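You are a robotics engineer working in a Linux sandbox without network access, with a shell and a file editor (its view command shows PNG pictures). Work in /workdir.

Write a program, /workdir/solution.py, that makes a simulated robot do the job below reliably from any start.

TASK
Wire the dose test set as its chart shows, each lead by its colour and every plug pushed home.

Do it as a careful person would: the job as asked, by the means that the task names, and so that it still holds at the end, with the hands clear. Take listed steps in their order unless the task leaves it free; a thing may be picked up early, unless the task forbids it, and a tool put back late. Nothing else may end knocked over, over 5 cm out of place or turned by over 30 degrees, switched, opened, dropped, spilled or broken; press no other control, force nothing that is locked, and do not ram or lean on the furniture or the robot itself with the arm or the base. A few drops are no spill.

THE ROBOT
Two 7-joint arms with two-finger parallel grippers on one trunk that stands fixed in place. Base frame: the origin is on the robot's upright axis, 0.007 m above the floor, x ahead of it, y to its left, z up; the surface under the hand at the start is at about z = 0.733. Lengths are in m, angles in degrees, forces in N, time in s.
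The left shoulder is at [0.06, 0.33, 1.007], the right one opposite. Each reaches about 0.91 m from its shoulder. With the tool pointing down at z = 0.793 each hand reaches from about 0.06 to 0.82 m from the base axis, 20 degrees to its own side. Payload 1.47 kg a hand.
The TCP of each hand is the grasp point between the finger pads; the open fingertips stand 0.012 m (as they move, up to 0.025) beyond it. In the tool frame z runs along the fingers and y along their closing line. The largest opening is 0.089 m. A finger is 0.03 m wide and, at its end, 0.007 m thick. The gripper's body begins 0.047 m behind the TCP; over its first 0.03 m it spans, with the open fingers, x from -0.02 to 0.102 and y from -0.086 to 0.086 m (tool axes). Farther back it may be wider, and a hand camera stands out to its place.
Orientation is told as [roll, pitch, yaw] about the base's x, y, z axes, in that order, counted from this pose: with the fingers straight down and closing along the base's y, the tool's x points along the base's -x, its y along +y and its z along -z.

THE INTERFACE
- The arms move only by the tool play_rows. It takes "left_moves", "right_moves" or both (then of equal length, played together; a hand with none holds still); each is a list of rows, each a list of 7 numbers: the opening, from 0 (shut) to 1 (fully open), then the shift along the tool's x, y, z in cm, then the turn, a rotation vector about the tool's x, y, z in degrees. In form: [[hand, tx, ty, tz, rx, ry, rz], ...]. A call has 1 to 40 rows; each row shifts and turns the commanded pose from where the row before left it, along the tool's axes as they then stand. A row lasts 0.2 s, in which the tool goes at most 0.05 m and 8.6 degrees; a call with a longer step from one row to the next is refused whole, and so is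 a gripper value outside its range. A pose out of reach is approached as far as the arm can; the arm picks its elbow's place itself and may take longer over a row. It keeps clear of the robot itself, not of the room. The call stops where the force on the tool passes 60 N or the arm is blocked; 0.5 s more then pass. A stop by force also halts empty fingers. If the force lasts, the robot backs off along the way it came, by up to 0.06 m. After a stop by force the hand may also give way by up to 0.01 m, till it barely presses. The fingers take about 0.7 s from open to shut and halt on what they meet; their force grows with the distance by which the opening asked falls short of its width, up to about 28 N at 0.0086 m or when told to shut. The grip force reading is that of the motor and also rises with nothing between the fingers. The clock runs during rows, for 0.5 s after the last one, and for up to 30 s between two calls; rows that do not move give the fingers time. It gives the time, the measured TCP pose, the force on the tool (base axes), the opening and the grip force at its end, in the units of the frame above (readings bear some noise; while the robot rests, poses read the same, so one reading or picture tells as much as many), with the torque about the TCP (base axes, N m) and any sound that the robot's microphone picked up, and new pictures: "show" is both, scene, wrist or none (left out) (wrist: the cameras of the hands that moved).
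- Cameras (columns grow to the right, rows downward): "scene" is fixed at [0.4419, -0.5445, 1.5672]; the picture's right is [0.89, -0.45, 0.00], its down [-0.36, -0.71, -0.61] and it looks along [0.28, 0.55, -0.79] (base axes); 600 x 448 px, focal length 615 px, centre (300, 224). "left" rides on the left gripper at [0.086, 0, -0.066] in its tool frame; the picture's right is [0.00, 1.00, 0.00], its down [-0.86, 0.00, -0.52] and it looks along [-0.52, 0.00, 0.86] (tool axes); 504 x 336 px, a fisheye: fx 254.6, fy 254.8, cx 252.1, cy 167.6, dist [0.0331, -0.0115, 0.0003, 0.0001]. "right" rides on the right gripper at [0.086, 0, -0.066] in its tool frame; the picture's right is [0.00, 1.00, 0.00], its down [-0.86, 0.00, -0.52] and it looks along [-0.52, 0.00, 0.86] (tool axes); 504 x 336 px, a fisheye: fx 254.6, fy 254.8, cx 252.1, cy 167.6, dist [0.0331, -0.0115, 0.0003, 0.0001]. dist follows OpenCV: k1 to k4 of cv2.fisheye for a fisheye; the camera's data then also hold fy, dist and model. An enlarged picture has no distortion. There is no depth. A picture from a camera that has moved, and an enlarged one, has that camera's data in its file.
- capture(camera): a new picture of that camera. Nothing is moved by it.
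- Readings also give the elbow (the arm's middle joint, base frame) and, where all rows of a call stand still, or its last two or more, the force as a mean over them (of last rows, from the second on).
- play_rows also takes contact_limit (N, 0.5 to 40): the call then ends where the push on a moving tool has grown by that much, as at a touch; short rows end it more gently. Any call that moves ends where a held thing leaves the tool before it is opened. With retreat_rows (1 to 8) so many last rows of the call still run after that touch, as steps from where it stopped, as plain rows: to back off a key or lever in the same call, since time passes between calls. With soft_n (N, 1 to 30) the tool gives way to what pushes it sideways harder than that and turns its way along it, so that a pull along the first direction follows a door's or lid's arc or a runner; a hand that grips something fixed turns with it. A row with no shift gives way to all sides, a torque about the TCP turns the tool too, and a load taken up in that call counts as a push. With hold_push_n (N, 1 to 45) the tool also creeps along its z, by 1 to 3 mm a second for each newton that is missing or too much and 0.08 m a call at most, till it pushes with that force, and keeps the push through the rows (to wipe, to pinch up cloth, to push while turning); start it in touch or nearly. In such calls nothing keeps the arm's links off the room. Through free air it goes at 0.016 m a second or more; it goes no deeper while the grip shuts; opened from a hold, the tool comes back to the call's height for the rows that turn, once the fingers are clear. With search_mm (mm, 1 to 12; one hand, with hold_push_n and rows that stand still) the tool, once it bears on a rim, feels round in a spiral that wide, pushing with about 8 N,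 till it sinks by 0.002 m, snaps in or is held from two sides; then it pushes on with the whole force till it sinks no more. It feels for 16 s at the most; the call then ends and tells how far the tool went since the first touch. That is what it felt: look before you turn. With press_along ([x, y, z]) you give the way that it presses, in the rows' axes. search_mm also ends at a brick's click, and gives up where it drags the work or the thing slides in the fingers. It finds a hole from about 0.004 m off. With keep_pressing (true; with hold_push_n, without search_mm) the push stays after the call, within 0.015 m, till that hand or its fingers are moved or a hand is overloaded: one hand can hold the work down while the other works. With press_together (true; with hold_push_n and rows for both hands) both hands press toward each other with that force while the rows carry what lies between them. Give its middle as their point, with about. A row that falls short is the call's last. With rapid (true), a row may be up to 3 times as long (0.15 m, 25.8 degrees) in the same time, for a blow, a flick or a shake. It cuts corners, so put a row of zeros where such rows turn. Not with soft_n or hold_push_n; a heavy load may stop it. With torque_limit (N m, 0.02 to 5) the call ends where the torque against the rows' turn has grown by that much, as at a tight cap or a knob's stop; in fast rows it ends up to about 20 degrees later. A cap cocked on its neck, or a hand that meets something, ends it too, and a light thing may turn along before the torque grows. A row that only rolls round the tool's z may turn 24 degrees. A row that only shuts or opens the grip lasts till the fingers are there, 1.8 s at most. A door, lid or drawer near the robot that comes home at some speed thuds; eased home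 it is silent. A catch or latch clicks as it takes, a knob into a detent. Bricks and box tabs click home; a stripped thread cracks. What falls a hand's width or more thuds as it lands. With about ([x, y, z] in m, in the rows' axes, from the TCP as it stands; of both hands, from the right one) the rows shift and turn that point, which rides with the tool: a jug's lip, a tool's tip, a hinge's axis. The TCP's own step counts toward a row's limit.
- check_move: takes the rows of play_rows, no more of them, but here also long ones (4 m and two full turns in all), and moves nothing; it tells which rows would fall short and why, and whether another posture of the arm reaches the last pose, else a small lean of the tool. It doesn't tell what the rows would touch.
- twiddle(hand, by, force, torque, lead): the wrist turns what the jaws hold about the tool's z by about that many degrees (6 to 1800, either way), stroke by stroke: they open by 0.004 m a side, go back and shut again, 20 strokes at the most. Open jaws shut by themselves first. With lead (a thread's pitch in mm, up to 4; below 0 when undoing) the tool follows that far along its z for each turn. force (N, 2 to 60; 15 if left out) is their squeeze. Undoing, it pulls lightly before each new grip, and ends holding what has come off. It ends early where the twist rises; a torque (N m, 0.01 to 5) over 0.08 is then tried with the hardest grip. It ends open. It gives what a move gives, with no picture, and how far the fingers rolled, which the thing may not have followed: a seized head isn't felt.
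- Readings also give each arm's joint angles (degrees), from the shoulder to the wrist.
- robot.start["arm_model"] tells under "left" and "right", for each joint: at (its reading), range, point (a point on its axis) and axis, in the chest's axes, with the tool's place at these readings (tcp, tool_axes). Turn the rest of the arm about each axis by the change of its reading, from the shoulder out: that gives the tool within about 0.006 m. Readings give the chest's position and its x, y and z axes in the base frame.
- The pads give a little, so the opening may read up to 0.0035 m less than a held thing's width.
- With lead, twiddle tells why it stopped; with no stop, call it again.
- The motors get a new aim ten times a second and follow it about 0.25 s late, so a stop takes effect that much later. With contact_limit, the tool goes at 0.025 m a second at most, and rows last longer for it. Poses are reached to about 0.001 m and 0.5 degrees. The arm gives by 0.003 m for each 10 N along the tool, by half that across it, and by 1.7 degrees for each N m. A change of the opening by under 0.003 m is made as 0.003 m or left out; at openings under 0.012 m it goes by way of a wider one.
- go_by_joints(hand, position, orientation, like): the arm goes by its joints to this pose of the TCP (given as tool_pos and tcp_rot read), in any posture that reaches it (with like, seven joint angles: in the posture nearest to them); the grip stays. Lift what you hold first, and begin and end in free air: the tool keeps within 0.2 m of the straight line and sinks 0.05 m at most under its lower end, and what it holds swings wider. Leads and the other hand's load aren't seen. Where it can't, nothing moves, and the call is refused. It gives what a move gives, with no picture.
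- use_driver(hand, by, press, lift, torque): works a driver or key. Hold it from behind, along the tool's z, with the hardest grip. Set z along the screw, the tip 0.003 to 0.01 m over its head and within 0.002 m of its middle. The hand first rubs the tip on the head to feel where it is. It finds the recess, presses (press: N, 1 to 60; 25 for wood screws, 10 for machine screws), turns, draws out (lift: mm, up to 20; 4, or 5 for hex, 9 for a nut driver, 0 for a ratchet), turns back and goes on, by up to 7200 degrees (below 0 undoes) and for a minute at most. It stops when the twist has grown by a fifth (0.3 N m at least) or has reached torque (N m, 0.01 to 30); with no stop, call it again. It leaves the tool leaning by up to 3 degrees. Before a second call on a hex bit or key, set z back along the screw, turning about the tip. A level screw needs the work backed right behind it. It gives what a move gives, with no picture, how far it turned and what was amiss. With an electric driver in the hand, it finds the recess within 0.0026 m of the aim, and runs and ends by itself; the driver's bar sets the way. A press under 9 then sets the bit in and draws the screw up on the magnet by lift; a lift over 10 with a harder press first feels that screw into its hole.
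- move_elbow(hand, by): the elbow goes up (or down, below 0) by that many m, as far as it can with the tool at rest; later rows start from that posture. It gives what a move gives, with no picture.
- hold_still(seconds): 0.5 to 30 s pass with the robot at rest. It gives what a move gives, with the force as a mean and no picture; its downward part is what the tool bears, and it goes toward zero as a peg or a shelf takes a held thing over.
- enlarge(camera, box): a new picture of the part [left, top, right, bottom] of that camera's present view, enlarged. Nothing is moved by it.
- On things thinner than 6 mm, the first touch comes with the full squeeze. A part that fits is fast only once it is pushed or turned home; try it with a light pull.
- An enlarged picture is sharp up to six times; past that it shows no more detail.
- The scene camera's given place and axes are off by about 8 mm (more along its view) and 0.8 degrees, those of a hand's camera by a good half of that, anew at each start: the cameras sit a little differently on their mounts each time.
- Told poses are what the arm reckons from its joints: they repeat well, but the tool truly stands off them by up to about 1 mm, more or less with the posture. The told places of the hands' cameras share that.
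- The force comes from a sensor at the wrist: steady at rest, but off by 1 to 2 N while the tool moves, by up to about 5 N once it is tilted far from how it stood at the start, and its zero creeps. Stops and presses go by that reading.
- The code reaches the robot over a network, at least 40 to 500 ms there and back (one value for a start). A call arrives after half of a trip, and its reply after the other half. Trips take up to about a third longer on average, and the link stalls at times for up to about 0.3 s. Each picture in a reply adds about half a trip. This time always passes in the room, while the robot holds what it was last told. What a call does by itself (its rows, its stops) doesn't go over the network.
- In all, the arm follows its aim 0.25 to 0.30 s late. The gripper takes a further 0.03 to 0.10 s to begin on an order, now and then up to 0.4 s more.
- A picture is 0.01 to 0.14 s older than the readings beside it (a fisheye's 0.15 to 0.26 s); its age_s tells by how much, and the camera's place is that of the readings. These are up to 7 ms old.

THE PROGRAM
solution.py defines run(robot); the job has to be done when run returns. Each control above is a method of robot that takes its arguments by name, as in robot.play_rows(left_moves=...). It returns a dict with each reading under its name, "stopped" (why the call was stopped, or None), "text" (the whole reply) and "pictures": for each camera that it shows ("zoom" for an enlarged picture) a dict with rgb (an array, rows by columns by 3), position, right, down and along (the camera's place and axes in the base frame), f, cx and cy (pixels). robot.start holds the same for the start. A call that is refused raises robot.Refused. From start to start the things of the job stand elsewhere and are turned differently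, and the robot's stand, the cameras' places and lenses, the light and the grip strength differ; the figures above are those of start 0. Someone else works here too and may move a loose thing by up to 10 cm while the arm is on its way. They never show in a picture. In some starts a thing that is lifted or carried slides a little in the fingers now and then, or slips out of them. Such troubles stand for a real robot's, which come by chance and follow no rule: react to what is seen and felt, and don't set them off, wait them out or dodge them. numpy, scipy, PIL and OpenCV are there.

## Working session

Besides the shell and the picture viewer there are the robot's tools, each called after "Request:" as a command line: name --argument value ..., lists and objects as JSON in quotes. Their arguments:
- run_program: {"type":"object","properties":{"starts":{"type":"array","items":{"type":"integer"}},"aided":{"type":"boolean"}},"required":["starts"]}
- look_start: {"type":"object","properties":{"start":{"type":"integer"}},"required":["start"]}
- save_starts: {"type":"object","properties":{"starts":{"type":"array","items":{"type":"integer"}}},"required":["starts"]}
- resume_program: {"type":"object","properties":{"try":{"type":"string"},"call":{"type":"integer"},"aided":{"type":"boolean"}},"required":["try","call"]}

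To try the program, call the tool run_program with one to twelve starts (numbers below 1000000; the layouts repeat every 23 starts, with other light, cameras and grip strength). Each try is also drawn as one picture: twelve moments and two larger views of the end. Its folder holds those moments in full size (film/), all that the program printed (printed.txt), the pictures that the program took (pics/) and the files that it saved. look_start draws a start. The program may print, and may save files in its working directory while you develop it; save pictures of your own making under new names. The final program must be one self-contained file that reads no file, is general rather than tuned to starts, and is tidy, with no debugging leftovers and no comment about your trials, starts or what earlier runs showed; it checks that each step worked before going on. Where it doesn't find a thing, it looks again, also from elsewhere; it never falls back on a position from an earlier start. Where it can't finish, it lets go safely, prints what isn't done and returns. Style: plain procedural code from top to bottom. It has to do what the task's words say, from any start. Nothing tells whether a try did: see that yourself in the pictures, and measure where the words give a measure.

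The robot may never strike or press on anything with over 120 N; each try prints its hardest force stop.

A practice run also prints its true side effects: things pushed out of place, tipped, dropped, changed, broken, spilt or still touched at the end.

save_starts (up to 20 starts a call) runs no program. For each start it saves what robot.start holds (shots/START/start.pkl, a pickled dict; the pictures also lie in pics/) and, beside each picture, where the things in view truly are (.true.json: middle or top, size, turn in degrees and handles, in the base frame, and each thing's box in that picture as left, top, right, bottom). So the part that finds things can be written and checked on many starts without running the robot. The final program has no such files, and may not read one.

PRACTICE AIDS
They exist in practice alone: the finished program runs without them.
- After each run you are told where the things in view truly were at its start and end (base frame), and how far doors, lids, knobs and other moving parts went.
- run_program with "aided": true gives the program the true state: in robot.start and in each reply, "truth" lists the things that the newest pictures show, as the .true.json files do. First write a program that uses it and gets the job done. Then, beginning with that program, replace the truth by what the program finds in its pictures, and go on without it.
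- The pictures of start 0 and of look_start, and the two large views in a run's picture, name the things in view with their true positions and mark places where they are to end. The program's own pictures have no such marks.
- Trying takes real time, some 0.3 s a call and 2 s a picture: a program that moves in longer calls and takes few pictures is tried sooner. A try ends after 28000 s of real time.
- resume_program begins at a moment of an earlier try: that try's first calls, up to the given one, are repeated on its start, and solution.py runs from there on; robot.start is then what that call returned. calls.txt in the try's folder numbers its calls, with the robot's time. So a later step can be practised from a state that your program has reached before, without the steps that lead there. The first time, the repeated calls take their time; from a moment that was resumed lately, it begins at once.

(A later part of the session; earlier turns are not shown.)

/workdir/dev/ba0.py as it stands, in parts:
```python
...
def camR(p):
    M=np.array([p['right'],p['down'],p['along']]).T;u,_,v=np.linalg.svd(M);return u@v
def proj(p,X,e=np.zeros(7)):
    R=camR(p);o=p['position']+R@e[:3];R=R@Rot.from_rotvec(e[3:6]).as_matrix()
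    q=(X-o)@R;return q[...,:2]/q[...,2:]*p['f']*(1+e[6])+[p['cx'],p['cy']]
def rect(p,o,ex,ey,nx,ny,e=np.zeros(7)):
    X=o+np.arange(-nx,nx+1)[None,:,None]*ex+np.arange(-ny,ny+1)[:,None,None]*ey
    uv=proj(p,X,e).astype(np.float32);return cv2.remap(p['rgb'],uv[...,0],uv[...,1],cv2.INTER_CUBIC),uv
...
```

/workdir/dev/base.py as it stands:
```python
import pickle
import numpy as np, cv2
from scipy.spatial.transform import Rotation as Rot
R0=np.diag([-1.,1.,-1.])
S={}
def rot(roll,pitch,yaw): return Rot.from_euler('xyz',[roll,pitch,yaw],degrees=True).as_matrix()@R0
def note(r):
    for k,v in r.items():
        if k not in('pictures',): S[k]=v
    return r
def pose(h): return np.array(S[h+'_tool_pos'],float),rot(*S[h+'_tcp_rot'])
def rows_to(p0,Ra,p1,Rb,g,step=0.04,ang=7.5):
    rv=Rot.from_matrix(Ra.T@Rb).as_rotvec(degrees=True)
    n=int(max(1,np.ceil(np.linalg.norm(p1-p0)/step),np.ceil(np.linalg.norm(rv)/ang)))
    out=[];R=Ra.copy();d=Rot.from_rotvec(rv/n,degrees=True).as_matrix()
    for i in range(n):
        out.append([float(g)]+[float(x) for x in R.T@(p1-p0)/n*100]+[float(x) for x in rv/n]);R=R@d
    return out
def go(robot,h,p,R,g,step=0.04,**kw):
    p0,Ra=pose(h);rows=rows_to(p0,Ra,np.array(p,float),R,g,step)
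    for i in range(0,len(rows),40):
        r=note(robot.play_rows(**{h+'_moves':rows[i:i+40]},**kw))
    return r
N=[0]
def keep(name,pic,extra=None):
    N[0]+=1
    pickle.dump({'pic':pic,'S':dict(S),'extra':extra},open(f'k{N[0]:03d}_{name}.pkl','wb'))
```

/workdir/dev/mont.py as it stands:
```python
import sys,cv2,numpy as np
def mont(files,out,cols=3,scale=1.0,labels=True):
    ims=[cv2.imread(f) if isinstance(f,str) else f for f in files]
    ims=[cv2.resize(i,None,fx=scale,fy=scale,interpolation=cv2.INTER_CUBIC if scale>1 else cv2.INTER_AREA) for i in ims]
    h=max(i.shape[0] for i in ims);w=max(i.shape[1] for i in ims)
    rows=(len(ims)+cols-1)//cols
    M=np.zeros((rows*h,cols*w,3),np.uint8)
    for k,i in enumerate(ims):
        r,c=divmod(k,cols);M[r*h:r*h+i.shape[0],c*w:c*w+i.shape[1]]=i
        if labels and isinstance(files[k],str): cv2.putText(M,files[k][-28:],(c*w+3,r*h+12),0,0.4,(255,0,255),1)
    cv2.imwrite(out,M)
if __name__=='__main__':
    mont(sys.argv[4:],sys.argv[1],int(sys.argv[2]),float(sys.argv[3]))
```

View /workdir/view/a.png

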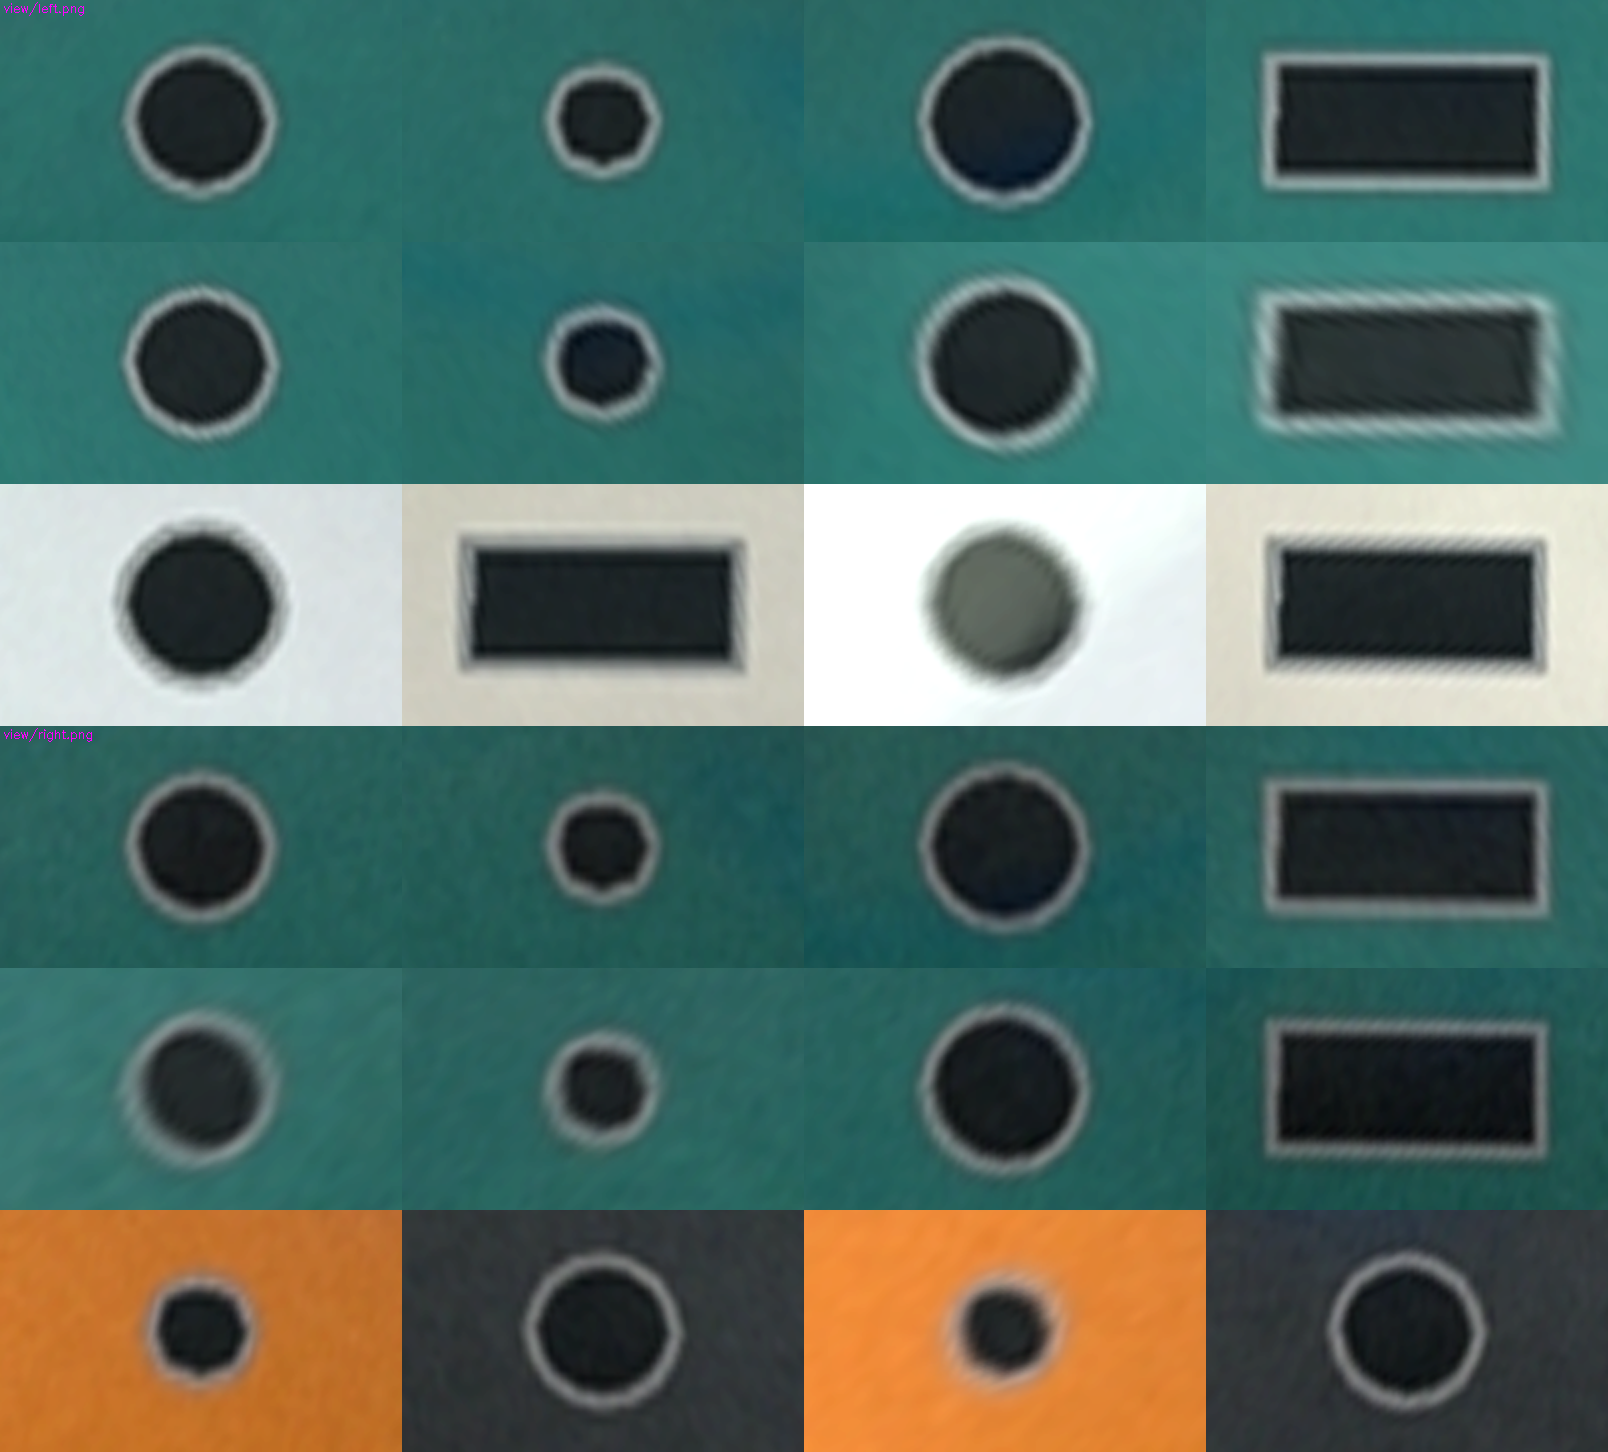

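```bash
cd /workdir; cat > dev/m1.py <<'E'
import sys;sys.path.insert(0,'dev')
from ba0 import *
e=np.load('dev/cal0_left.npy')[:7]
def hit(p,u,v,ax,val):
    R=camR(p);o=p['position']+R@e[:3];R=R@Rot.from_rotvec(e[3:6]).as_matrix()
    d=R@[(u-p['cx'])/p['f'],(v-p['cy'])/p['f'],1];o=(o-c)@A;d=d@A;return (o+d*(val-o[ax])/d[ax])*1000
L=lambda n:pickle.load(open(glob.glob(f'runs/003_start0/k{n:03d}*')[0],'rb'))['pic']
T=[]
for n,(P,yaw) in zip((7,8,9,10),(([0.603,0.179],32),([0.553,0.223],96),([0.505,0.222],81),([0.459,0.166],50))):
    a=np.radians(yaw);d=np.array([np.cos(a),np.sin(a),0]);s=np.array([d[1],-d[0],0])
    for z in(0.748,0.755 if n!=9 else 0.753):
        im=rect(L(n),np.r_[P,z],d*1e-4,s*1e-4,450,130,e)[0][...,::-1].copy()
        for k in range(0,901,50): cv2.line(im,(k,0),(k,260),(0,0,0),1);cv2.putText(im,str((k-450)//10),(k+2,12),0,.4,(0,0,0))
        for k in range(30,261,50): cv2.line(im,(0,k),(900,k),(0,0,0),1)
        T.append(im)
for P,yaw in (([0.603,0.179],32),([0.553,0.223],96)):
    a=np.radians(yaw);d=np.array([np.cos(a),np.sin(a),0]);s=np.array([d[1],-d[0],0])
    im=rect(L(5),np.r_[P,.748],d*1e-4,s*1e-4,450,130,e)[0][...,::-1].copy()
    for k in range(0,901,50): cv2.line(im,(k,0),(k,260),(0,0,0),1);cv2.putText(im,str((k-450)//10),(k+2,12),0,.4,(0,0,0))
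    T.append(im)
mont(T,'view/a.png',2,1)
for n,u,v in[(2,250,430),(2,57,270),(2,398,270),(6,143,268),(6,293,268),(5,76,275),(5,225,275),(5,289,277),(5,437,278),(6,212,428),(5,150,432),(5,380,435)]: print(n,hit(L(n),u,v,0,.075))
E
python3 dev/m1.py
```

```text
2 [75.     10.6605 75.0721]
2 [ 75.     -76.8825   3.8945]
2 [75.     78.5963  3.963 ]
6 [  75.     -177.9104    2.9353]
6 [  75.     -109.222     2.4194]
5 [ 75.     112.1166   4.5362]
5 [ 75.     180.2704   4.0399]
5 [ 75.     209.7068   4.9578]
5 [ 75.     278.0545   5.0323]
6 [  75.     -142.5938   74.3122]
5 [ 75.     155.589   74.2837]
5 [ 75.     239.0516  75.1885]
```

View /workdir/view/a.png

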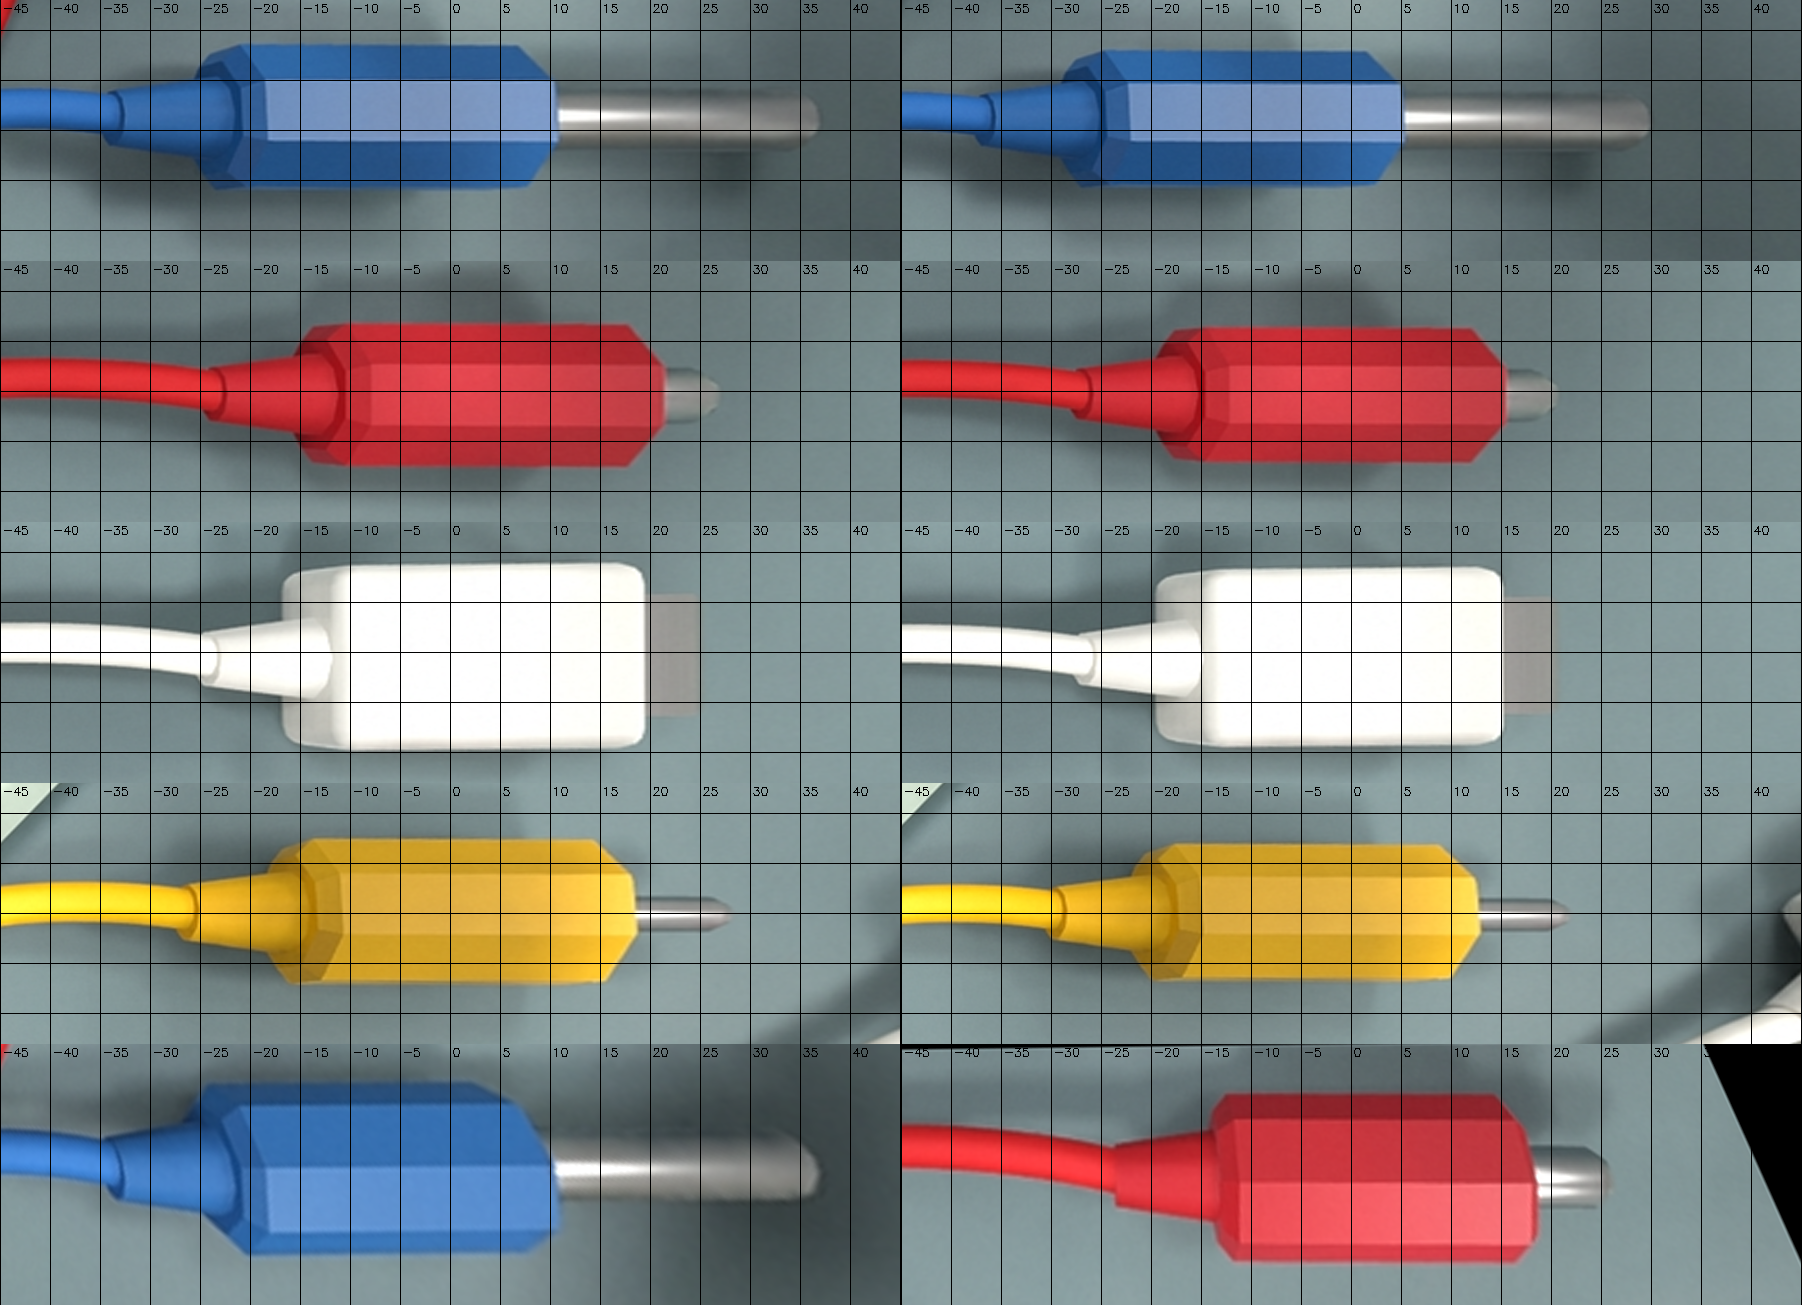

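```bash
cd /workdir; cat dev/base.py > solution.py; cat >> solution.py <<'E'
np.set_printoptions(precision=2,suppress=True,linewidth=200)
c=np.array([0.609,0.009,0.741]);a=np.radians(6);A=np.array([[np.cos(a),np.sin(a),0],[-np.sin(a),np.cos(a),0],[0,0,1]]).T
def say(tag,h='left'):
    extra=[l for l in S['text'].split('\n') if not l.startswith(('left','right','chest','time'))]
    print(tag,(pose(h)[0]-c)@A*1000,S[h+'_tcp_rot'],np.array(S[h+'_contact_force'])@A,S[h+'_moment'],S[h+'_opening'],S[h+'_gripper_force'],S['stopped'],extra)
def snap(robot,h,box=[202,190,302,290]):
    r=robot.enlarge(camera=h,box=box);keep(h,r['pictures']['zoom'],r.get('truth'))
    print([(t['name'],(np.array(t['centre'])-c)@A*1000,t['yaw'],t['tilt']) for t in r.get('truth',[]) if 'plug' in t['name'] and t['centre'][2]>0.76])
def scene(robot,P):
    s=robot.start['pictures']['scene'];d=P-s['position'];u=s['cx']+s['f']*(d@s['right'])/(d@s['along']);v=s['cy']+s['f']*(d@s['down'])/(d@s['along'])
    r=robot.enlarge(camera='scene',box=[int(u-50),int(v-38),int(u+50),int(v+38)]);keep('scene',r['pictures']['zoom'])
def run(robot):
    note(robot.start);h='left'
    go(robot,'right',[0.3,-0.45,1.0],rot(0,0,0),1)
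    for P,yaw,front,pin,sock,t,zc in(([0.553,0.223],96,.0165,.0085,[.07527,.05702,.0423],20,.007),([0.459,0.166],50,.0135,.013,[.0752,.0191,.0422],0,.007),([0.505,0.222],81,.016,.0085,[.0762,.14468,.0419],20,.006),([0.6025,0.180],32,.005,.03,[.0763,.2445,.0421],20,.007)):
        tr=np.radians(t);hT=.02*np.cos(tr)+.01*np.sin(tr)+.005+.001;aT=-(.02*np.sin(tr)+.01*np.cos(tr)+.005+.004)
        d=np.array([np.cos(np.radians(yaw)),np.sin(np.radians(yaw)),0]);G=np.r_[P,0.7413+hT]+d*(front+aT);R=rot(0,-t,yaw)
        go(robot,h,G+[0,0,.08],R,.35);say('above');print((G-c)@A*1000)
        go(robot,h,G+[0,0,.015],R,.35);say('near')
        go(robot,h,G-[0,0,.004],R,.35,step=.001,contact_limit=3);say('touch')
        go(robot,h,G,R,.35);say('at')
        note(robot.play_rows(left_moves=[[0]*7]*3));say('shut');snap(robot,h)
        go(robot,h,G+[0,0,.05],R,0);say('lift')
        R=rot(0,-t,5.7);H=c+A@(np.array(sock)+[aT,0,hT-zc]);f=A[:,0]
        go(robot,h,H-f*(pin+.02)+[0,0,.01],R,0,step=.02);say('carried');print((H-c)@A*1000)
        go(robot,h,H-f*(pin+.02)-[0,0,.008],R,0);say('low');snap(robot,h)
        for i in range(3):
            go(robot,h,H-f*(pin+.003),R,0);say('pre')
        snap(robot,h);scene(robot,H)
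        for i in range(int((pin+.012)/.002)):
            note(robot.play_rows(left_moves=[[0]+list(R.T@f*.2)+[0,0,0]]));say('push')
            if np.linalg.norm(S[h+'_contact_force'])>40:break
        snap(robot,h);scene(robot,H)
        note(robot.play_rows(left_moves=[[0]+list(R.T@f*-.3)+[0,0,0],[.3]+[0]*6]));say('open')
        go(robot,h,pose(h)[0]+[-.01,0,.06],R,.3);say('up');snap(robot,h,[180,100,324,244])
E
```

```text
(no output)
```

Request:
run_program --starts '[0]' --aided true

```text
start 0: the program ran to its end; ended at 152 s after 133 calls; force stops 0; side effects: none; picture: runs/005_start0/film.png
truly, at the start (base frame, m): blue test lead middle [0.61, -0.001, 0.745]; blue plug middle [0.603, 0.179, 0.748], turned -58.0 degrees; blue plug middle [0.644, -0.219, 0.748], turned -174.0 degrees; red test lead middle [0.575, 0.005, 0.744]; red plug middle [0.553, 0.223, 0.748], turned 6.0 degrees; red plug middle [0.596, -0.213, 0.748], turned -174.0 degrees; white test lead middle [0.523, 0.014, 0.744]; white plug middle [0.505, 0.222, 0.747], turned -9.0 degrees; white plug middle [0.558, -0.187, 0.747], turned -169.0 degrees; yellow test lead middle [0.485, -0.004, 0.746]; yellow plug middle [0.459, 0.166, 0.748], turned -40.0 degrees; yellow plug middle [0.533, -0.189, 0.748], turned -131.0 degrees; dose test set middle [0.609, 0.009, 0.782], turned -84.0 degrees
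truly, at the end (base frame, m): blue test lead middle [0.62, 0.0, 0.744]; blue plug middle [0.608, 0.204, 0.748], turned -41.0 degrees; blue plug middle [0.643, -0.224, 0.748], turned 176.0 degrees; red test lead middle [0.593, -0.017, 0.753]; red plug middle [0.664, 0.072, 0.783], turned -86.0 degrees; red plug middle [0.597, -0.213, 0.748], turned -178.0 degrees; white test lead middle [0.56, 0.016, 0.75]; white plug middle [0.655, 0.158, 0.783], turned -85.0 degrees; white plug middle [0.56, -0.19, 0.747], turned -172.0 degrees; yellow test lead middle [0.547, -0.035, 0.753]; yellow plug middle [0.667, 0.034, 0.783], turned -85.0 degrees; yellow plug middle [0.53, -0.195, 0.749], turned -121.0 degrees; dose test set middle [0.61, 0.009, 0.782], turned -84.0 degrees; wiring chart middle [0.95, -0.017, 0.876], turned -80.0 degrees
[ 22.42 244.9   63.4 ] [0.1, -19.9, 5.6] [-0.64 -0.34 -0.9 ] [0.07, -0.13, 0.01] 0.0 22.6 None []
push [ 24.09 245.43  63.4 ] [0.1, -19.9, 5.6] [-0.53 -0.25 -1.  ] [0.05, -0.13, 0.01] 0.0 23.0 None []
push [ 26.25 245.    63.3 ] [0.1, -19.9, 5.6] [-0.43 -0.26 -0.9 ] [0.05, -0.11, 0.01] 0.0 22.6 None []
push [ 27.47 245.07  63.3 ] [0.1, -19.9, 5.6] [-0.44 -0.36 -1.  ] [0.06, -0.11, 0.02] 0.0 22.8 None []
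push [ 30.27 244.98  63.5 ] [0.1, -19.9, 5.6] [-0.63 -0.24 -1.1 ] [0.05, -0.14, 0.01] 0.0 22.4 None []
push [ 32.56 244.74  63.6 ] [0.1, -19.9, 5.6] [-0.62 -0.14 -1.  ] [0.04, -0.13, 0.01] 0.0 22.5 None []
push [ 33.91 245.1   63.2 ] [0.1, -19.9, 5.6] [-0.63 -0.24 -1.1 ] [0.05, -0.14, 0.01] 0.0 22.7 None []
push [ 36.38 244.74  63.2 ] [0.1, -19.8, 5.6] [-0.7   0.07 -1.  ] [0.01, -0.14, 0.0] 0.0 22.5 None []
push [ 38.04 245.17  63.3 ] [0.1, -19.9, 5.6] [-0.71 -0.03 -1.  ] [0.03, -0.14, 0.01] 0.0 22.9 None []
push [ 40.42 244.92  63.3 ] [0.1, -19.9, 5.6] [-0.82 -0.12 -1.1 ] [0.04, -0.16, 0.0] 0.0 22.8 None []
push [ 42.34 245.02  63.4 ] [0.1, -19.9, 5.6] [-0.62 -0.14 -1.  ] [0.04, -0.14, 0.01] 0.0 22.9 None []
push [ 44.24 244.92  63.1 ] [0.1, -19.9, 5.6] [-0.52 -0.15 -1.  ] [0.04, -0.13, 0.01] 0.0 22.4 None []
push [ 45.98 245.14  63.4 ] [0.1, -19.9, 5.6] [-0.72 -0.13 -1.1 ] [0.04, -0.15, 0.01] 0.0 22.2 None []
push [ 48.44 244.68  63.6 ] [0.1, -19.9, 5.6] [-0.53 -0.25 -1.1 ] [0.04, -0.13, 0.01] 0.0 23.0 None []
push [ 50.35 244.68  63.1 ] [0.1, -19.9, 5.6] [-0.62 -0.14 -1.2 ] [0.04, -0.15, 0.01] 0.0 22.8 None []
push [ 52.28 244.88  63.3 ] [0.1, -19.9, 5.6] [-0.23 -0.28 -1.1 ] [0.06, -0.1, 0.02] 0.0 22.9 None []
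push [ 54.47 244.65  63.  ] [0.1, -19.8, 5.6] [-0.53 -0.25 -1.1 ] [0.04, -0.12, 0.01] 0.0 22.7 None []
push [ 55.38 244.65  63.3 ] [0.1, -19.8, 5.5] [-2.17 -0.58 -0.6 ] [0.04, -0.13, -0.01] 0.0 22.3 None []
push [ 55.48 244.64  63.3 ] [0.0, -19.7, 5.5] [-7.72 -0.7   1.9 ] [0.04, -0.06, 0.0] 0.0 21.9 None []
[('red plug', array([61.28, 56.91, 42.  ]), -86.0, 90), ('white plug', array([ 61.32, 143.38,  42.  ]), -85.0, 91), ('yellow plug', array([60.3, 18.8, 42. ]), -85.0, 90)]
open [ 55.21 244.97  63.3 ] [-0.1, -19.7, 5.6] [-2.    1.02 -1.2 ] [0.06, -0.13, 0.01] 0.0268 0.1 None []
up [ 44.81 245.56 123.5 ] [0.0, -20.4, 5.5] [-0.21 -0.08 -1.1 ] [0.03, -0.09, 0.02] 0.0268 0.1 None []
[('red plug', array([61.28, 56.91, 42.  ]), -86.0, 90), ('white plug', array([ 61.32, 143.38,  42.  ]), -85.0, 91), ('yellow plug', array([60.3, 18.8, 42. ]), -85.0, 90)]
```

```bash
cd /workdir; head -125 runs/005_start0/printed.txt | cut -c1-230; P=runs/005_start0/pics; python3 dev/mont.py view/a.png 6 0.6 $(ls $P/*zoom.png | head -24)
```

```text
above [-32.96 209.69 108.4 ] [-0.1, -20.0, 96.1] [-0.55 -0.44 -0.4 ] [0.08, -0.06, -0.04] 0.0308 0.0 None []
[-33.32 209.94  28.51]
near [-33.85 210.79  44.1 ] [-0.1, -20.0, 96.1] [-0.5   0.05 -0.6 ] [0.03, -0.07, -0.03] 0.0308 0.2 None []
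touch [-33.45 209.85  28.9 ] [-0.1, -20.0, 96.0] [-0.37  0.34 -0.4 ] [0.01, -0.04, -0.03] 0.0308 0.0 stopped in row 19 (left hand): the force on the tool changed by as much as was asked; the commanded pose now lies on the row's li
at [-33.45 209.85  28.9 ] [-0.1, -20.0, 96.0] [-0.29  0.13 -0.5 ] [0.02, -0.02, -0.02] 0.0308 0.0 None []
shut [-33.25 209.82  29.2 ] [0.1, -20.2, 96.0] [-0.77  0.28  2.1 ] [0.06, -0.01, -0.01] 0.014 27.5 None []
[]
lift [-34.22 210.13  78.4 ] [0.1, -20.1, 95.9] [-0.5   0.05 -0.8 ] [0.01, -0.05, -0.03] 0.014 27.3 None []
carried [21.97 56.92 73.2 ] [-0.5, -19.9, 5.8] [-0.62 -0.14 -1.  ] [0.07, -0.12, 0.01] 0.014 28.0 None []
[50.03 57.02 63.51]
low [21.63 57.55 55.8 ] [0.0, -20.2, 5.7] [-0.64 -0.34 -1.1 ] [0.09, -0.12, 0.01] 0.014 27.5 None []
[('red plug', array([31.13, 57.06, 34.  ]), -84.0, 90)]
pre [38.12 56.53 63.6 ] [0.2, -19.9, 5.6] [-0.72 -0.13 -1.  ] [0.06, -0.14, 0.0] 0.014 28.0 None []
pre [39.92 57.44 63.5 ] [0.1, -20.0, 5.7] [-0.42 -0.16 -1.  ] [0.07, -0.1, 0.0] 0.014 28.0 None []
pre [37.75 56.87 63.4 ] [0.1, -20.0, 5.6] [-0.42 -0.16 -1.1 ] [0.07, -0.11, 0.01] 0.014 28.2 None []
[('red plug', array([47.15, 56.38, 41.  ]), -84.0, 90)]
push [40.27 56.9  63.4 ] [0.1, -20.0, 5.7] [-0.54 -0.35 -1.2 ] [0.09, -0.12, 0.01] 0.014 27.9 None []
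push [41.55 56.67 63.9 ] [0.1, -20.1, 5.7] [-0.73 -0.23 -0.1 ] [0.1, -0.17, 0.01] 0.014 28.0 None []
push [42.85 56.63 63.8 ] [0.2, -19.9, 5.7] [-2.95  0.61  0.3 ] [0.09, -0.14, 0.03] 0.014 27.8 None []
push [44.17 56.69 64.1 ] [0.2, -19.8, 5.7] [-4.05  0.73  0.3 ] [0.1, -0.08, 0.04] 0.014 28.4 None []
push [45.24 56.38 64.  ] [0.3, -19.8, 5.7] [-5.8   1.21  1.3 ] [0.1, -0.06, 0.04] 0.014 28.2 None []
push [46.17 56.58 63.9 ] [0.2, -19.8, 5.8] [-8.89  2.44  1.9 ] [0.14, -0.02, 0.1] 0.014 27.5 None []
push [48.67 56.52 64.  ] [0.2, -19.8, 5.8] [-8.49  2.5   1.8 ] [0.14, -0.06, 0.09] 0.014 28.2 None []
push [49.99 56.58 64.  ] [0.2, -19.9, 5.8] [-9.87  3.65  3.5 ] [0.13, -0.04, 0.11] 0.014 28.1 None ['heard: snap']
push [50.7  56.61 64.3 ] [0.2, -19.7, 5.8] [-13.91   4.48   5.4 ] [0.16, 0.01, 0.11] 0.014 28.4 None []
push [50.78 56.5  64.4 ] [0.3, -19.5, 5.8] [-16.66   6.07   6.7 ] [0.19, 0.05, 0.12] 0.014 28.0 None []
[('red plug', array([60.18, 56.02, 42.  ]), -84.0, 90)]
open [53.34 55.93 63.4 ] [0.1, -19.8, 5.9] [-3.96  0.62  0.2 ] [0.09, -0.08, 0.03] 0.0268 0.0 None []
up [ 44.7   57.94 123.1 ] [-0.1, -20.2, 5.4] [-0.53 -0.25 -1.  ] [0.05, -0.13, 0.01] 0.0268 0.1 None []
[('red plug', array([60.18, 56.02, 42.  ]), -85.0, 90)]
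above [-137.51  167.79  106.3 ] [-0.2, -0.1, 50.3] [-0.02 -0.2   0.1 ] [0.03, 0.01, 0.0] 0.0308 0.1 None []
[-136.72  168.     26.3 ]
near [-136.    167.84   41.4 ] [0.0, 0.0, 49.9] [0.31 0.07 0.3 ] [-0.02, 0.05, -0.01] 0.0308 0.1 None []
touch [-136.64  167.5    25.3 ] [0.0, 0.0, 49.7] [0.11 0.09 0.5 ] [-0.01, 0.02, 0.0] 0.0308 0.1 stopped in row 18 (left hand): the force on the tool changed by as much as was asked; the commanded pose now lies on the row's line, a
at [-136.64  167.5    26.4 ] [0.0, 0.0, 50.2] [0.23 0.28 0.1 ] [-0.04, 0.04, 0.0] 0.0308 0.2 None []
shut [-136.74  167.51   26.3 ] [0.0, 0.0, 50.2] [0.23 0.28 0.1 ] [-0.01, 0.03, 0.0] 0.014 27.8 None []
[('red plug', array([60.18, 56.02, 42.  ]), -85.0, 90)]
lift [-137.16  169.26   76.4 ] [0.0, 0.0, 50.3] [ 0.1  -0.01  0.  ] [0.02, 0.01, -0.01] 0.0136 27.8 None []
carried [23.61 18.03 70.9 ] [0.0, -0.2, 5.4] [0.22 0.18 0.3 ] [0.01, 0.03, -0.02] 0.014 28.0 None []
[56.2 19.1 61.2]
low [23.01 19.   51.9 ] [-0.2, 0.4, 6.0] [0.15 0.49 0.  ] [-0.04, 0.0, -0.02] 0.0136 27.6 None []
[('red plug', array([60.18, 56.02, 42.  ]), -85.0, 90), ('yellow plug', array([31.14, 18.85, 32.  ]), -84.0, 94)]
pre [39.8  18.94 61.7 ] [0.2, 0.2, 5.4] [ 0.09 -0.11  0.  ] [0.04, 0.01, -0.01] 0.0136 27.5 None []
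pre [40.72 19.15 61.5 ] [0.0, -0.3, 6.0] [0.03 0.3  0.  ] [-0.01, -0.01, -0.01] 0.0136 28.3 None []
pre [40.74 19.25 61.4 ] [0.0, -0.3, 5.4] [ 0.03  0.3  -0.2 ] [-0.01, 0.0, -0.01] 0.0136 28.1 None []
[('red plug', array([60.18, 56.02, 42.  ]), -85.0, 90), ('yellow plug', array([48.15, 18.07, 41.  ]), -84.0, 95)]
push [41.32 19.09 60.8 ] [0.0, -0.2, 5.4] [-1.14 -0.28 -1.  ] [-0.02, 0.05, -0.03] 0.0136 28.0 None []
push [43.36 19.37 60.  ] [0.0, 0.0, 5.3] [-0.71 -1.03 -3.4 ] [-0.06, 0.12, -0.06] 0.0136 28.1 None []
push [44.83 19.02 59.8 ] [0.0, 0.2, 5.4] [-3.23 -0.16 -1.9 ] [-0.02, 0.15, -0.03] 0.0136 27.8 None []
push [46.16 19.18 59.9 ] [0.0, 0.4, 5.4] [-4.51  0.17 -1.7 ] [-0.03, 0.15, -0.01] 0.0136 27.8 None []
push [47.85 19.   60.2 ] [0.1, 0.5, 5.4] [-5.45  0.77 -1.3 ] [-0.01, 0.22, 0.0] 0.0136 28.2 None []
push [47.95 18.99 60.3 ] [0.1, 0.7, 5.4] [-8.54  2.   -0.3 ] [0.02, 0.25, 0.04] 0.0136 27.6 None []
push [48.04 18.88 60.4 ] [0.3, 0.9, 5.5] [-14.16   4.     2.  ] [0.04, 0.28, 0.12] 0.0136 28.0 None []
push [49.04 18.88 60.6 ] [0.3, 1.1, 5.5] [-17.59   4.87   3.7 ] [0.06, 0.32, 0.14] 0.014 27.9 None []
push [49.94 18.78 60.8 ] [0.3, 1.2, 5.5] [-20.24   6.45   5.3 ] [0.05, 0.36, 0.18] 0.014 27.6 None []
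push [50.73 18.7  61.1 ] [0.3, 1.4, 5.5] [-21.94   6.53   6.  ] [0.06, 0.41, 0.19] 0.014 27.9 None []
push [51.43 18.63 61.2 ] [0.4, 1.6, 5.5] [-24.77   7.33   6.8 ] [0.08, 0.48, 0.2] 0.014 27.6 None []
push [52.32 18.53 61.2 ] [0.5, 1.8, 5.6] [-27.5    9.12   8.5 ] [0.07, 0.57, 0.22] 0.014 27.9 None []
[('red plug', array([60.18, 56.02, 42.  ]), -85.0, 90), ('yellow plug', array([59.2 , 17.91, 41.  ]), -84.0, 93)]
open [61.04 22.04 63.7 ] [0.0, -0.1, 5.7] [-8.8   7.16  3.9 ] [-0.11, -0.18, -0.04] 0.0256 0.0 None []
up [ 51.71  20.31 121.5 ] [0.1, 0.2, 5.6] [-0.16  0.42 -0.3 ] [-0.05, -0.02, -0.01] 0.0268 0.0 None []
[('red plug', array([60.18, 56.02, 42.  ]), -85.0, 90), ('yellow plug', array([59.2 , 17.91, 42.  ]), -85.0, 91)]
above [-84.14 213.56 108.1 ] [-0.2, -19.9, 81.1] [-0.51 -0.05 -1.  ] [0.07, -0.08, -0.03] 0.0308 0.0 None []
[-83.56 213.78  28.51]
near [-82.7  213.82  43.4 ] [-0.1, -19.9, 81.0] [-0.4   0.04 -0.7 ] [0.03, -0.06, -0.03] 0.0308 0.0 None []
touch [-83.48 213.09  29.  ] [0.4, -20.0, 80.8] [-0.87  0.29 -0.6 ] [0.03, -0.07, -0.04] 0.0308 0.0 stopped in row 18 (left hand): the force on the tool changed by as much as was asked; the commanded pose now lies on the row's lin
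at [-84.01 214.76  28.9 ] [-0.3, -20.4, 81.0] [-0.6   0.06 -1.  ] [0.05, -0.09, -0.04] 0.0308 0.1 None []
shut [-83.22 213.67  29.2 ] [-0.4, -20.3, 81.1] [ 1.55 -0.57  1.5 ] [0.01, -0.14, -0.03] 0.018 28.0 None []
[('red plug', array([60.18, 56.02, 42.  ]), -85.0, 90), ('yellow plug', array([59.3, 18.9, 42. ]), -85.0, 90)]
lift [-84.25 214.38  77.4 ] [0.4, -20.0, 80.8] [-0.57  0.36 -1.3 ] [0.03, -0.08, -0.04] 0.018 28.4 None []
carried [ 23.32 144.35  74.9 ] [0.0, -20.1, 5.6] [-0.42 -0.16 -1.3 ] [0.04, -0.11, 0.02] 0.018 28.0 None []
[ 50.96 144.68  64.11]
low [ 22.56 144.83  57.  ] [0.0, -20.1, 5.7] [-0.65 -0.43 -1.1 ] [0.07, -0.14, 0.01] 0.018 27.7 None []
[('red plug', array([60.18, 56.02, 42.  ]), -85.0, 90), ('white plug', array([ 33.27, 144.31,  33.  ]), -84.0, 90), ('yellow plug', array([59.3, 18.9, 42. ]), -85.0, 90)]
pre [ 39.4  144.27  63.2 ] [0.0, -20.0, 5.7] [-0.55 -0.44 -1.4 ] [0.08, -0.14, 0.02] 0.018 27.9 None []
pre [ 39.35 144.78  64.1 ] [0.0, -20.1, 5.7] [-0.54 -0.35 -1.5 ] [0.07, -0.14, 0.01] 0.018 28.2 None []
pre [ 39.45 144.77  64.1 ] [0.0, -20.1, 5.7] [-0.54 -0.35 -1.3 ] [0.06, -0.14, 0.01] 0.018 28.2 None []
[('red plug', array([60.18, 56.02, 42.  ]), -85.0, 90), ('white plug', array([ 50.28, 143.53,  41.  ]), -84.0, 90), ('yellow plug', array([59.3, 18.9, 42. ]), -85.0, 90)]
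push [ 41.17 144.89  64.2 ] [0.0, -20.1, 5.7] [-0.62 -0.14 -1.3 ] [0.03, -0.15, 0.0] 0.018 28.1 None []
push [ 43.25 144.57  65.  ] [0.0, -20.2, 5.7] [-2.03 -0.19  0.4 ] [0.08, -0.18, 0.03] 0.018 28.2 None []
push [ 43.94 144.5   65.  ] [0.0, -20.1, 5.6] [-4.31  0.15  2.  ] [0.06, -0.18, 0.02] 0.018 27.8 None []
push [ 45.54 144.33  65.3 ] [0.1, -20.0, 5.6] [-6.51  0.28  3.  ] [0.08, -0.15, 0.03] 0.018 27.6 None []
push [ 45.95 144.49  65.  ] [0.1, -19.9, 5.5] [-8.92  0.23  4.  ] [0.09, -0.14, 0.05] 0.018 27.8 None []
push [ 47.34 144.24  65.3 ] [0.2, -19.8, 5.6] [-10.73   1.23   4.7 ] [0.09, -0.12, 0.06] 0.018 28.1 None []
push [ 49.66 144.3   65.2 ] [0.1, -19.9, 5.5] [-9.31  0.38  3.9 ] [0.04, -0.14, 0.01] 0.018 28.0 None ['heard: snap']
push [ 50.87 144.37  65.3 ] [0.2, -19.7, 5.5] [-12.58   1.82   5.5 ] [0.08, -0.06, 0.02] 0.018 27.7 None []
push [ 50.97 144.36  65.3 ] [0.2, -19.6, 5.4] [-15.66   2.15   6.7 ] [0.1, -0.04, 0.02] 0.018 27.8 None []
push [ 51.07 144.35  65.3 ] [0.3, -19.4, 5.5] [-20.82   3.8    8.8 ] [0.12, -0.09, -0.05] 0.018 28.5 None []
[('red plug', array([61.28, 56.91, 42.  ]), -85.0, 90), ('white plug', array([ 61.32, 143.38,  42.  ]), -84.0, 90), ('yellow plug', array([60.3, 18.8, 42. ]), -85.0, 90)]
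open [ 54.63 143.78  65.1 ] [0.0, -19.7, 5.5] [-5.57 -0.42  2.4 ] [0.02, -0.11, -0.03] 0.0268 0.0 None []
up [ 46.35 147.26 123.5 ] [-0.1, -19.9, 6.2] [-0.85 -0.41 -1.1 ] [0.09, -0.16, 0.02] 0.0268 0.0 None []
[('red plug', array([61.28, 56.91, 42.  ]), -85.0, 90), ('white plug', array([ 61.32, 143.38,  42.  ]), -84.0, 90), ('yellow plug', array([60.3, 18.8, 42. ]), -85.0, 90)]
above [ -6.52 160.86 108.3 ] [-0.1, -20.2, 31.8] [-0.51 -0.05 -1.4 ] [0.06, -0.14, 0.0] 0.0308 0.0 None []
[ -6.78 161.87  28.51]
near [ -6.89 161.2   43.7 ] [0.1, -20.1, 32.1] [-1.25 -0.37 -0.9 ] [0.08, -0.16, -0.01] 0.0308 0.1 None []
touch [ -6.64 161.68  34.9 ] [0.1, -20.1, 32.2] [-0.94 -0.3  -0.6 ] [0.08, -0.17, -0.01] 0.0308 0.3 stopped in row 13 (left hand): the force on the tool changed by as much as was asked; the commanded pose now lies on the row's lin
at [ -6.18 161.23  34.5 ] [-0.2, -20.0, 31.9] [-5.44  0.87  9.3 ] [0.28, -0.09, 0.12] 0.0316 2.0 None []
shut [ -5.46 160.45  34.  ] [-0.5, -20.4, 31.9] [-1.73 -0.22  7.2 ] [0.14, -0.2, 0.01] 0.0 22.6 None []
[('red plug', array([61.28, 56.91, 42.  ]), -86.0, 90), ('white plug', array([ 61.32, 143.38,  42.  ]), -84.0, 91), ('yellow plug', array([60.3, 18.8, 42. ]), -85.0, 90)]
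lift [ -8.45 163.58  73.2 ] [0.3, -19.4, 31.8] [-0.72 -0.13 -1.4 ] [0.07, -0.15, -0.01] 0.0 22.8 None []
carried [  1.48 243.68  73.4 ] [0.3, -20.0, 5.6] [-0.39 -0.86 -1.1 ] [0.14, -0.08, 0.05] 0.0 22.6 None []
[ 51.06 244.5   63.31]
low [  1.61 244.87  55.6 ] [-0.5, -20.2, 6.0] [-0.43 -0.26 -1.1 ] [0.05, -0.11, 0.02] 0.0 23.0 None []
[('red plug', array([61.28, 56.91, 42.  ]), -86.0, 90), ('white plug', array([ 61.32, 143.38,  42.  ]), -84.0, 91), ('yellow plug', array([60.3, 18.8, 42. ]), -85.0, 90)]
pre [ 17.48 244.71  62.3 ] [0.3, -19.9, 5.8] [-0.43 -0.26 -1.2 ] [0.05, -0.13, 0.01] 0.0 22.6 None []
pre [ 18.93 244.16  63.4 ] [0.0, -19.9, 5.6] [-0.87 -0.61 -0.8 ] [0.09, -0.15, 0.03] 0.0 22.7 None []
pre [ 18.32 245.13  63.5 ] [0.1, -19.9, 5.6] [-0.43 -0.26 -0.9 ] [0.05, -0.11, 0.01] 0.0 22.5 None []
[('red plug', array([61.28, 56.91, 42.  ]), -86.0, 90), ('white plug', array([ 61.32, 143.38,  42.  ]), -84.0, 91), ('yellow plug', array([60.3, 18.8, 42. ]), -85.0, 90)]
push [ 20.19 245.64  63.6 ] [0.1, -19.9, 5.6] [-0.53 -0.25 -1.  ] [0.06, -0.12, 0.01] 0.0 22.8 None []
push [ 22.42 244.9   63.4 ] [0.1, -19.9, 5.6] [-0.64 -0.34 -0.9 ] [0.07, -0.13, 0.01] 0.0 22.6 None []
push [ 24.09 245.43  63.4 ] [0.1, -19.9, 5.6] [-0.53 -0.25 -1.  ] [0.05, -0.13, 0.01] 0.0 23.0 None []
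push [ 26.25 245.    63.3 ] [0.1, -19.9, 5.6] [-0.43 -0.26 -0.9 ] [0.05, -0.11, 0.01] 0.0 22.6 None []
push [ 27.47 245.07  63.3 ] [0.1, -19.9, 5.6] [-0.44 -0.36 -1.  ] [0.06, -0.11, 0.02] 0.0 22.8 None []
push [ 30.27 244.98  63.5 ] [0.1, -19.9, 5.6] [-0.63 -0.24 -1.1 ] [0.05, -0.14, 0.01] 0.0 22.4 None []
push [ 32.56 244.74  63.6 ] [0.1, -19.9, 5.6] [-0.62 -0.14 -1.  ] [0.04, -0.13, 0.01] 0.0 22.5 None []
push [ 33.91 245.1   63.2 ] [0.1, -19.9, 5.6] [-0.63 -0.24 -1.1 ] [0.05, -0.14, 0.01] 0.0 22.7 None []
push [ 36.38 244.74  63.2 ] [0.1, -19.8, 5.6] [-0.7   0.07 -1.  ] [0.01, -0.14, 0.0] 0.0 22.5 None []
push [ 38.04 245.17  63.3 ] [0.1, -19.9, 5.6] [-0.71 -0.03 -1.  ] [0.03, -0.14, 0.01] 0.0 22.9 None []
push [ 40.42 244.92  63.3 ] [0.1, -19.9, 5.6] [-0.82 -0.12 -1.1 ] [0.04, -0.16, 0.0] 0.0 22.8 None []
push [ 42.34 245.02  63.4 ] [0.1, -19.9, 5.6] [-0.62 -0.14 -1.  ] [0.04, -0.14, 0.01] 0.0 22.9 None []
push [ 44.24 244.92  63.1 ] [0.1, -19.9, 5.6] [-0.52 -0.15 -1.  ] [0.04, -0.13, 0.01] 0.0 22.4 None []
push [ 45.98 245.14  63.4 ] [0.1, -19.9, 5.6] [-0.72 -0.13 -1.1 ] [0.04, -0.15, 0.01] 0.0 22.2 None []
push [ 48.44 244.68  63.6 ] [0.1, -19.9, 5.6] [-0.53 -0.25 -1.1 ] [0.04, -0.13, 0.01] 0.0 23.0 None []
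push [ 50.35 244.68  63.1 ] [0.1, -19.9, 5.6] [-0.62 -0.14 -1.2 ] [0.04, -0.15, 0.01] 0.0 22.8 None []
push [ 52.28 244.88  63.3 ] [0.1, -19.9, 5.6] [-0.23 -0.28 -1.1 ] [0.06, -0.1, 0.02] 0.0 22.9 None []
```

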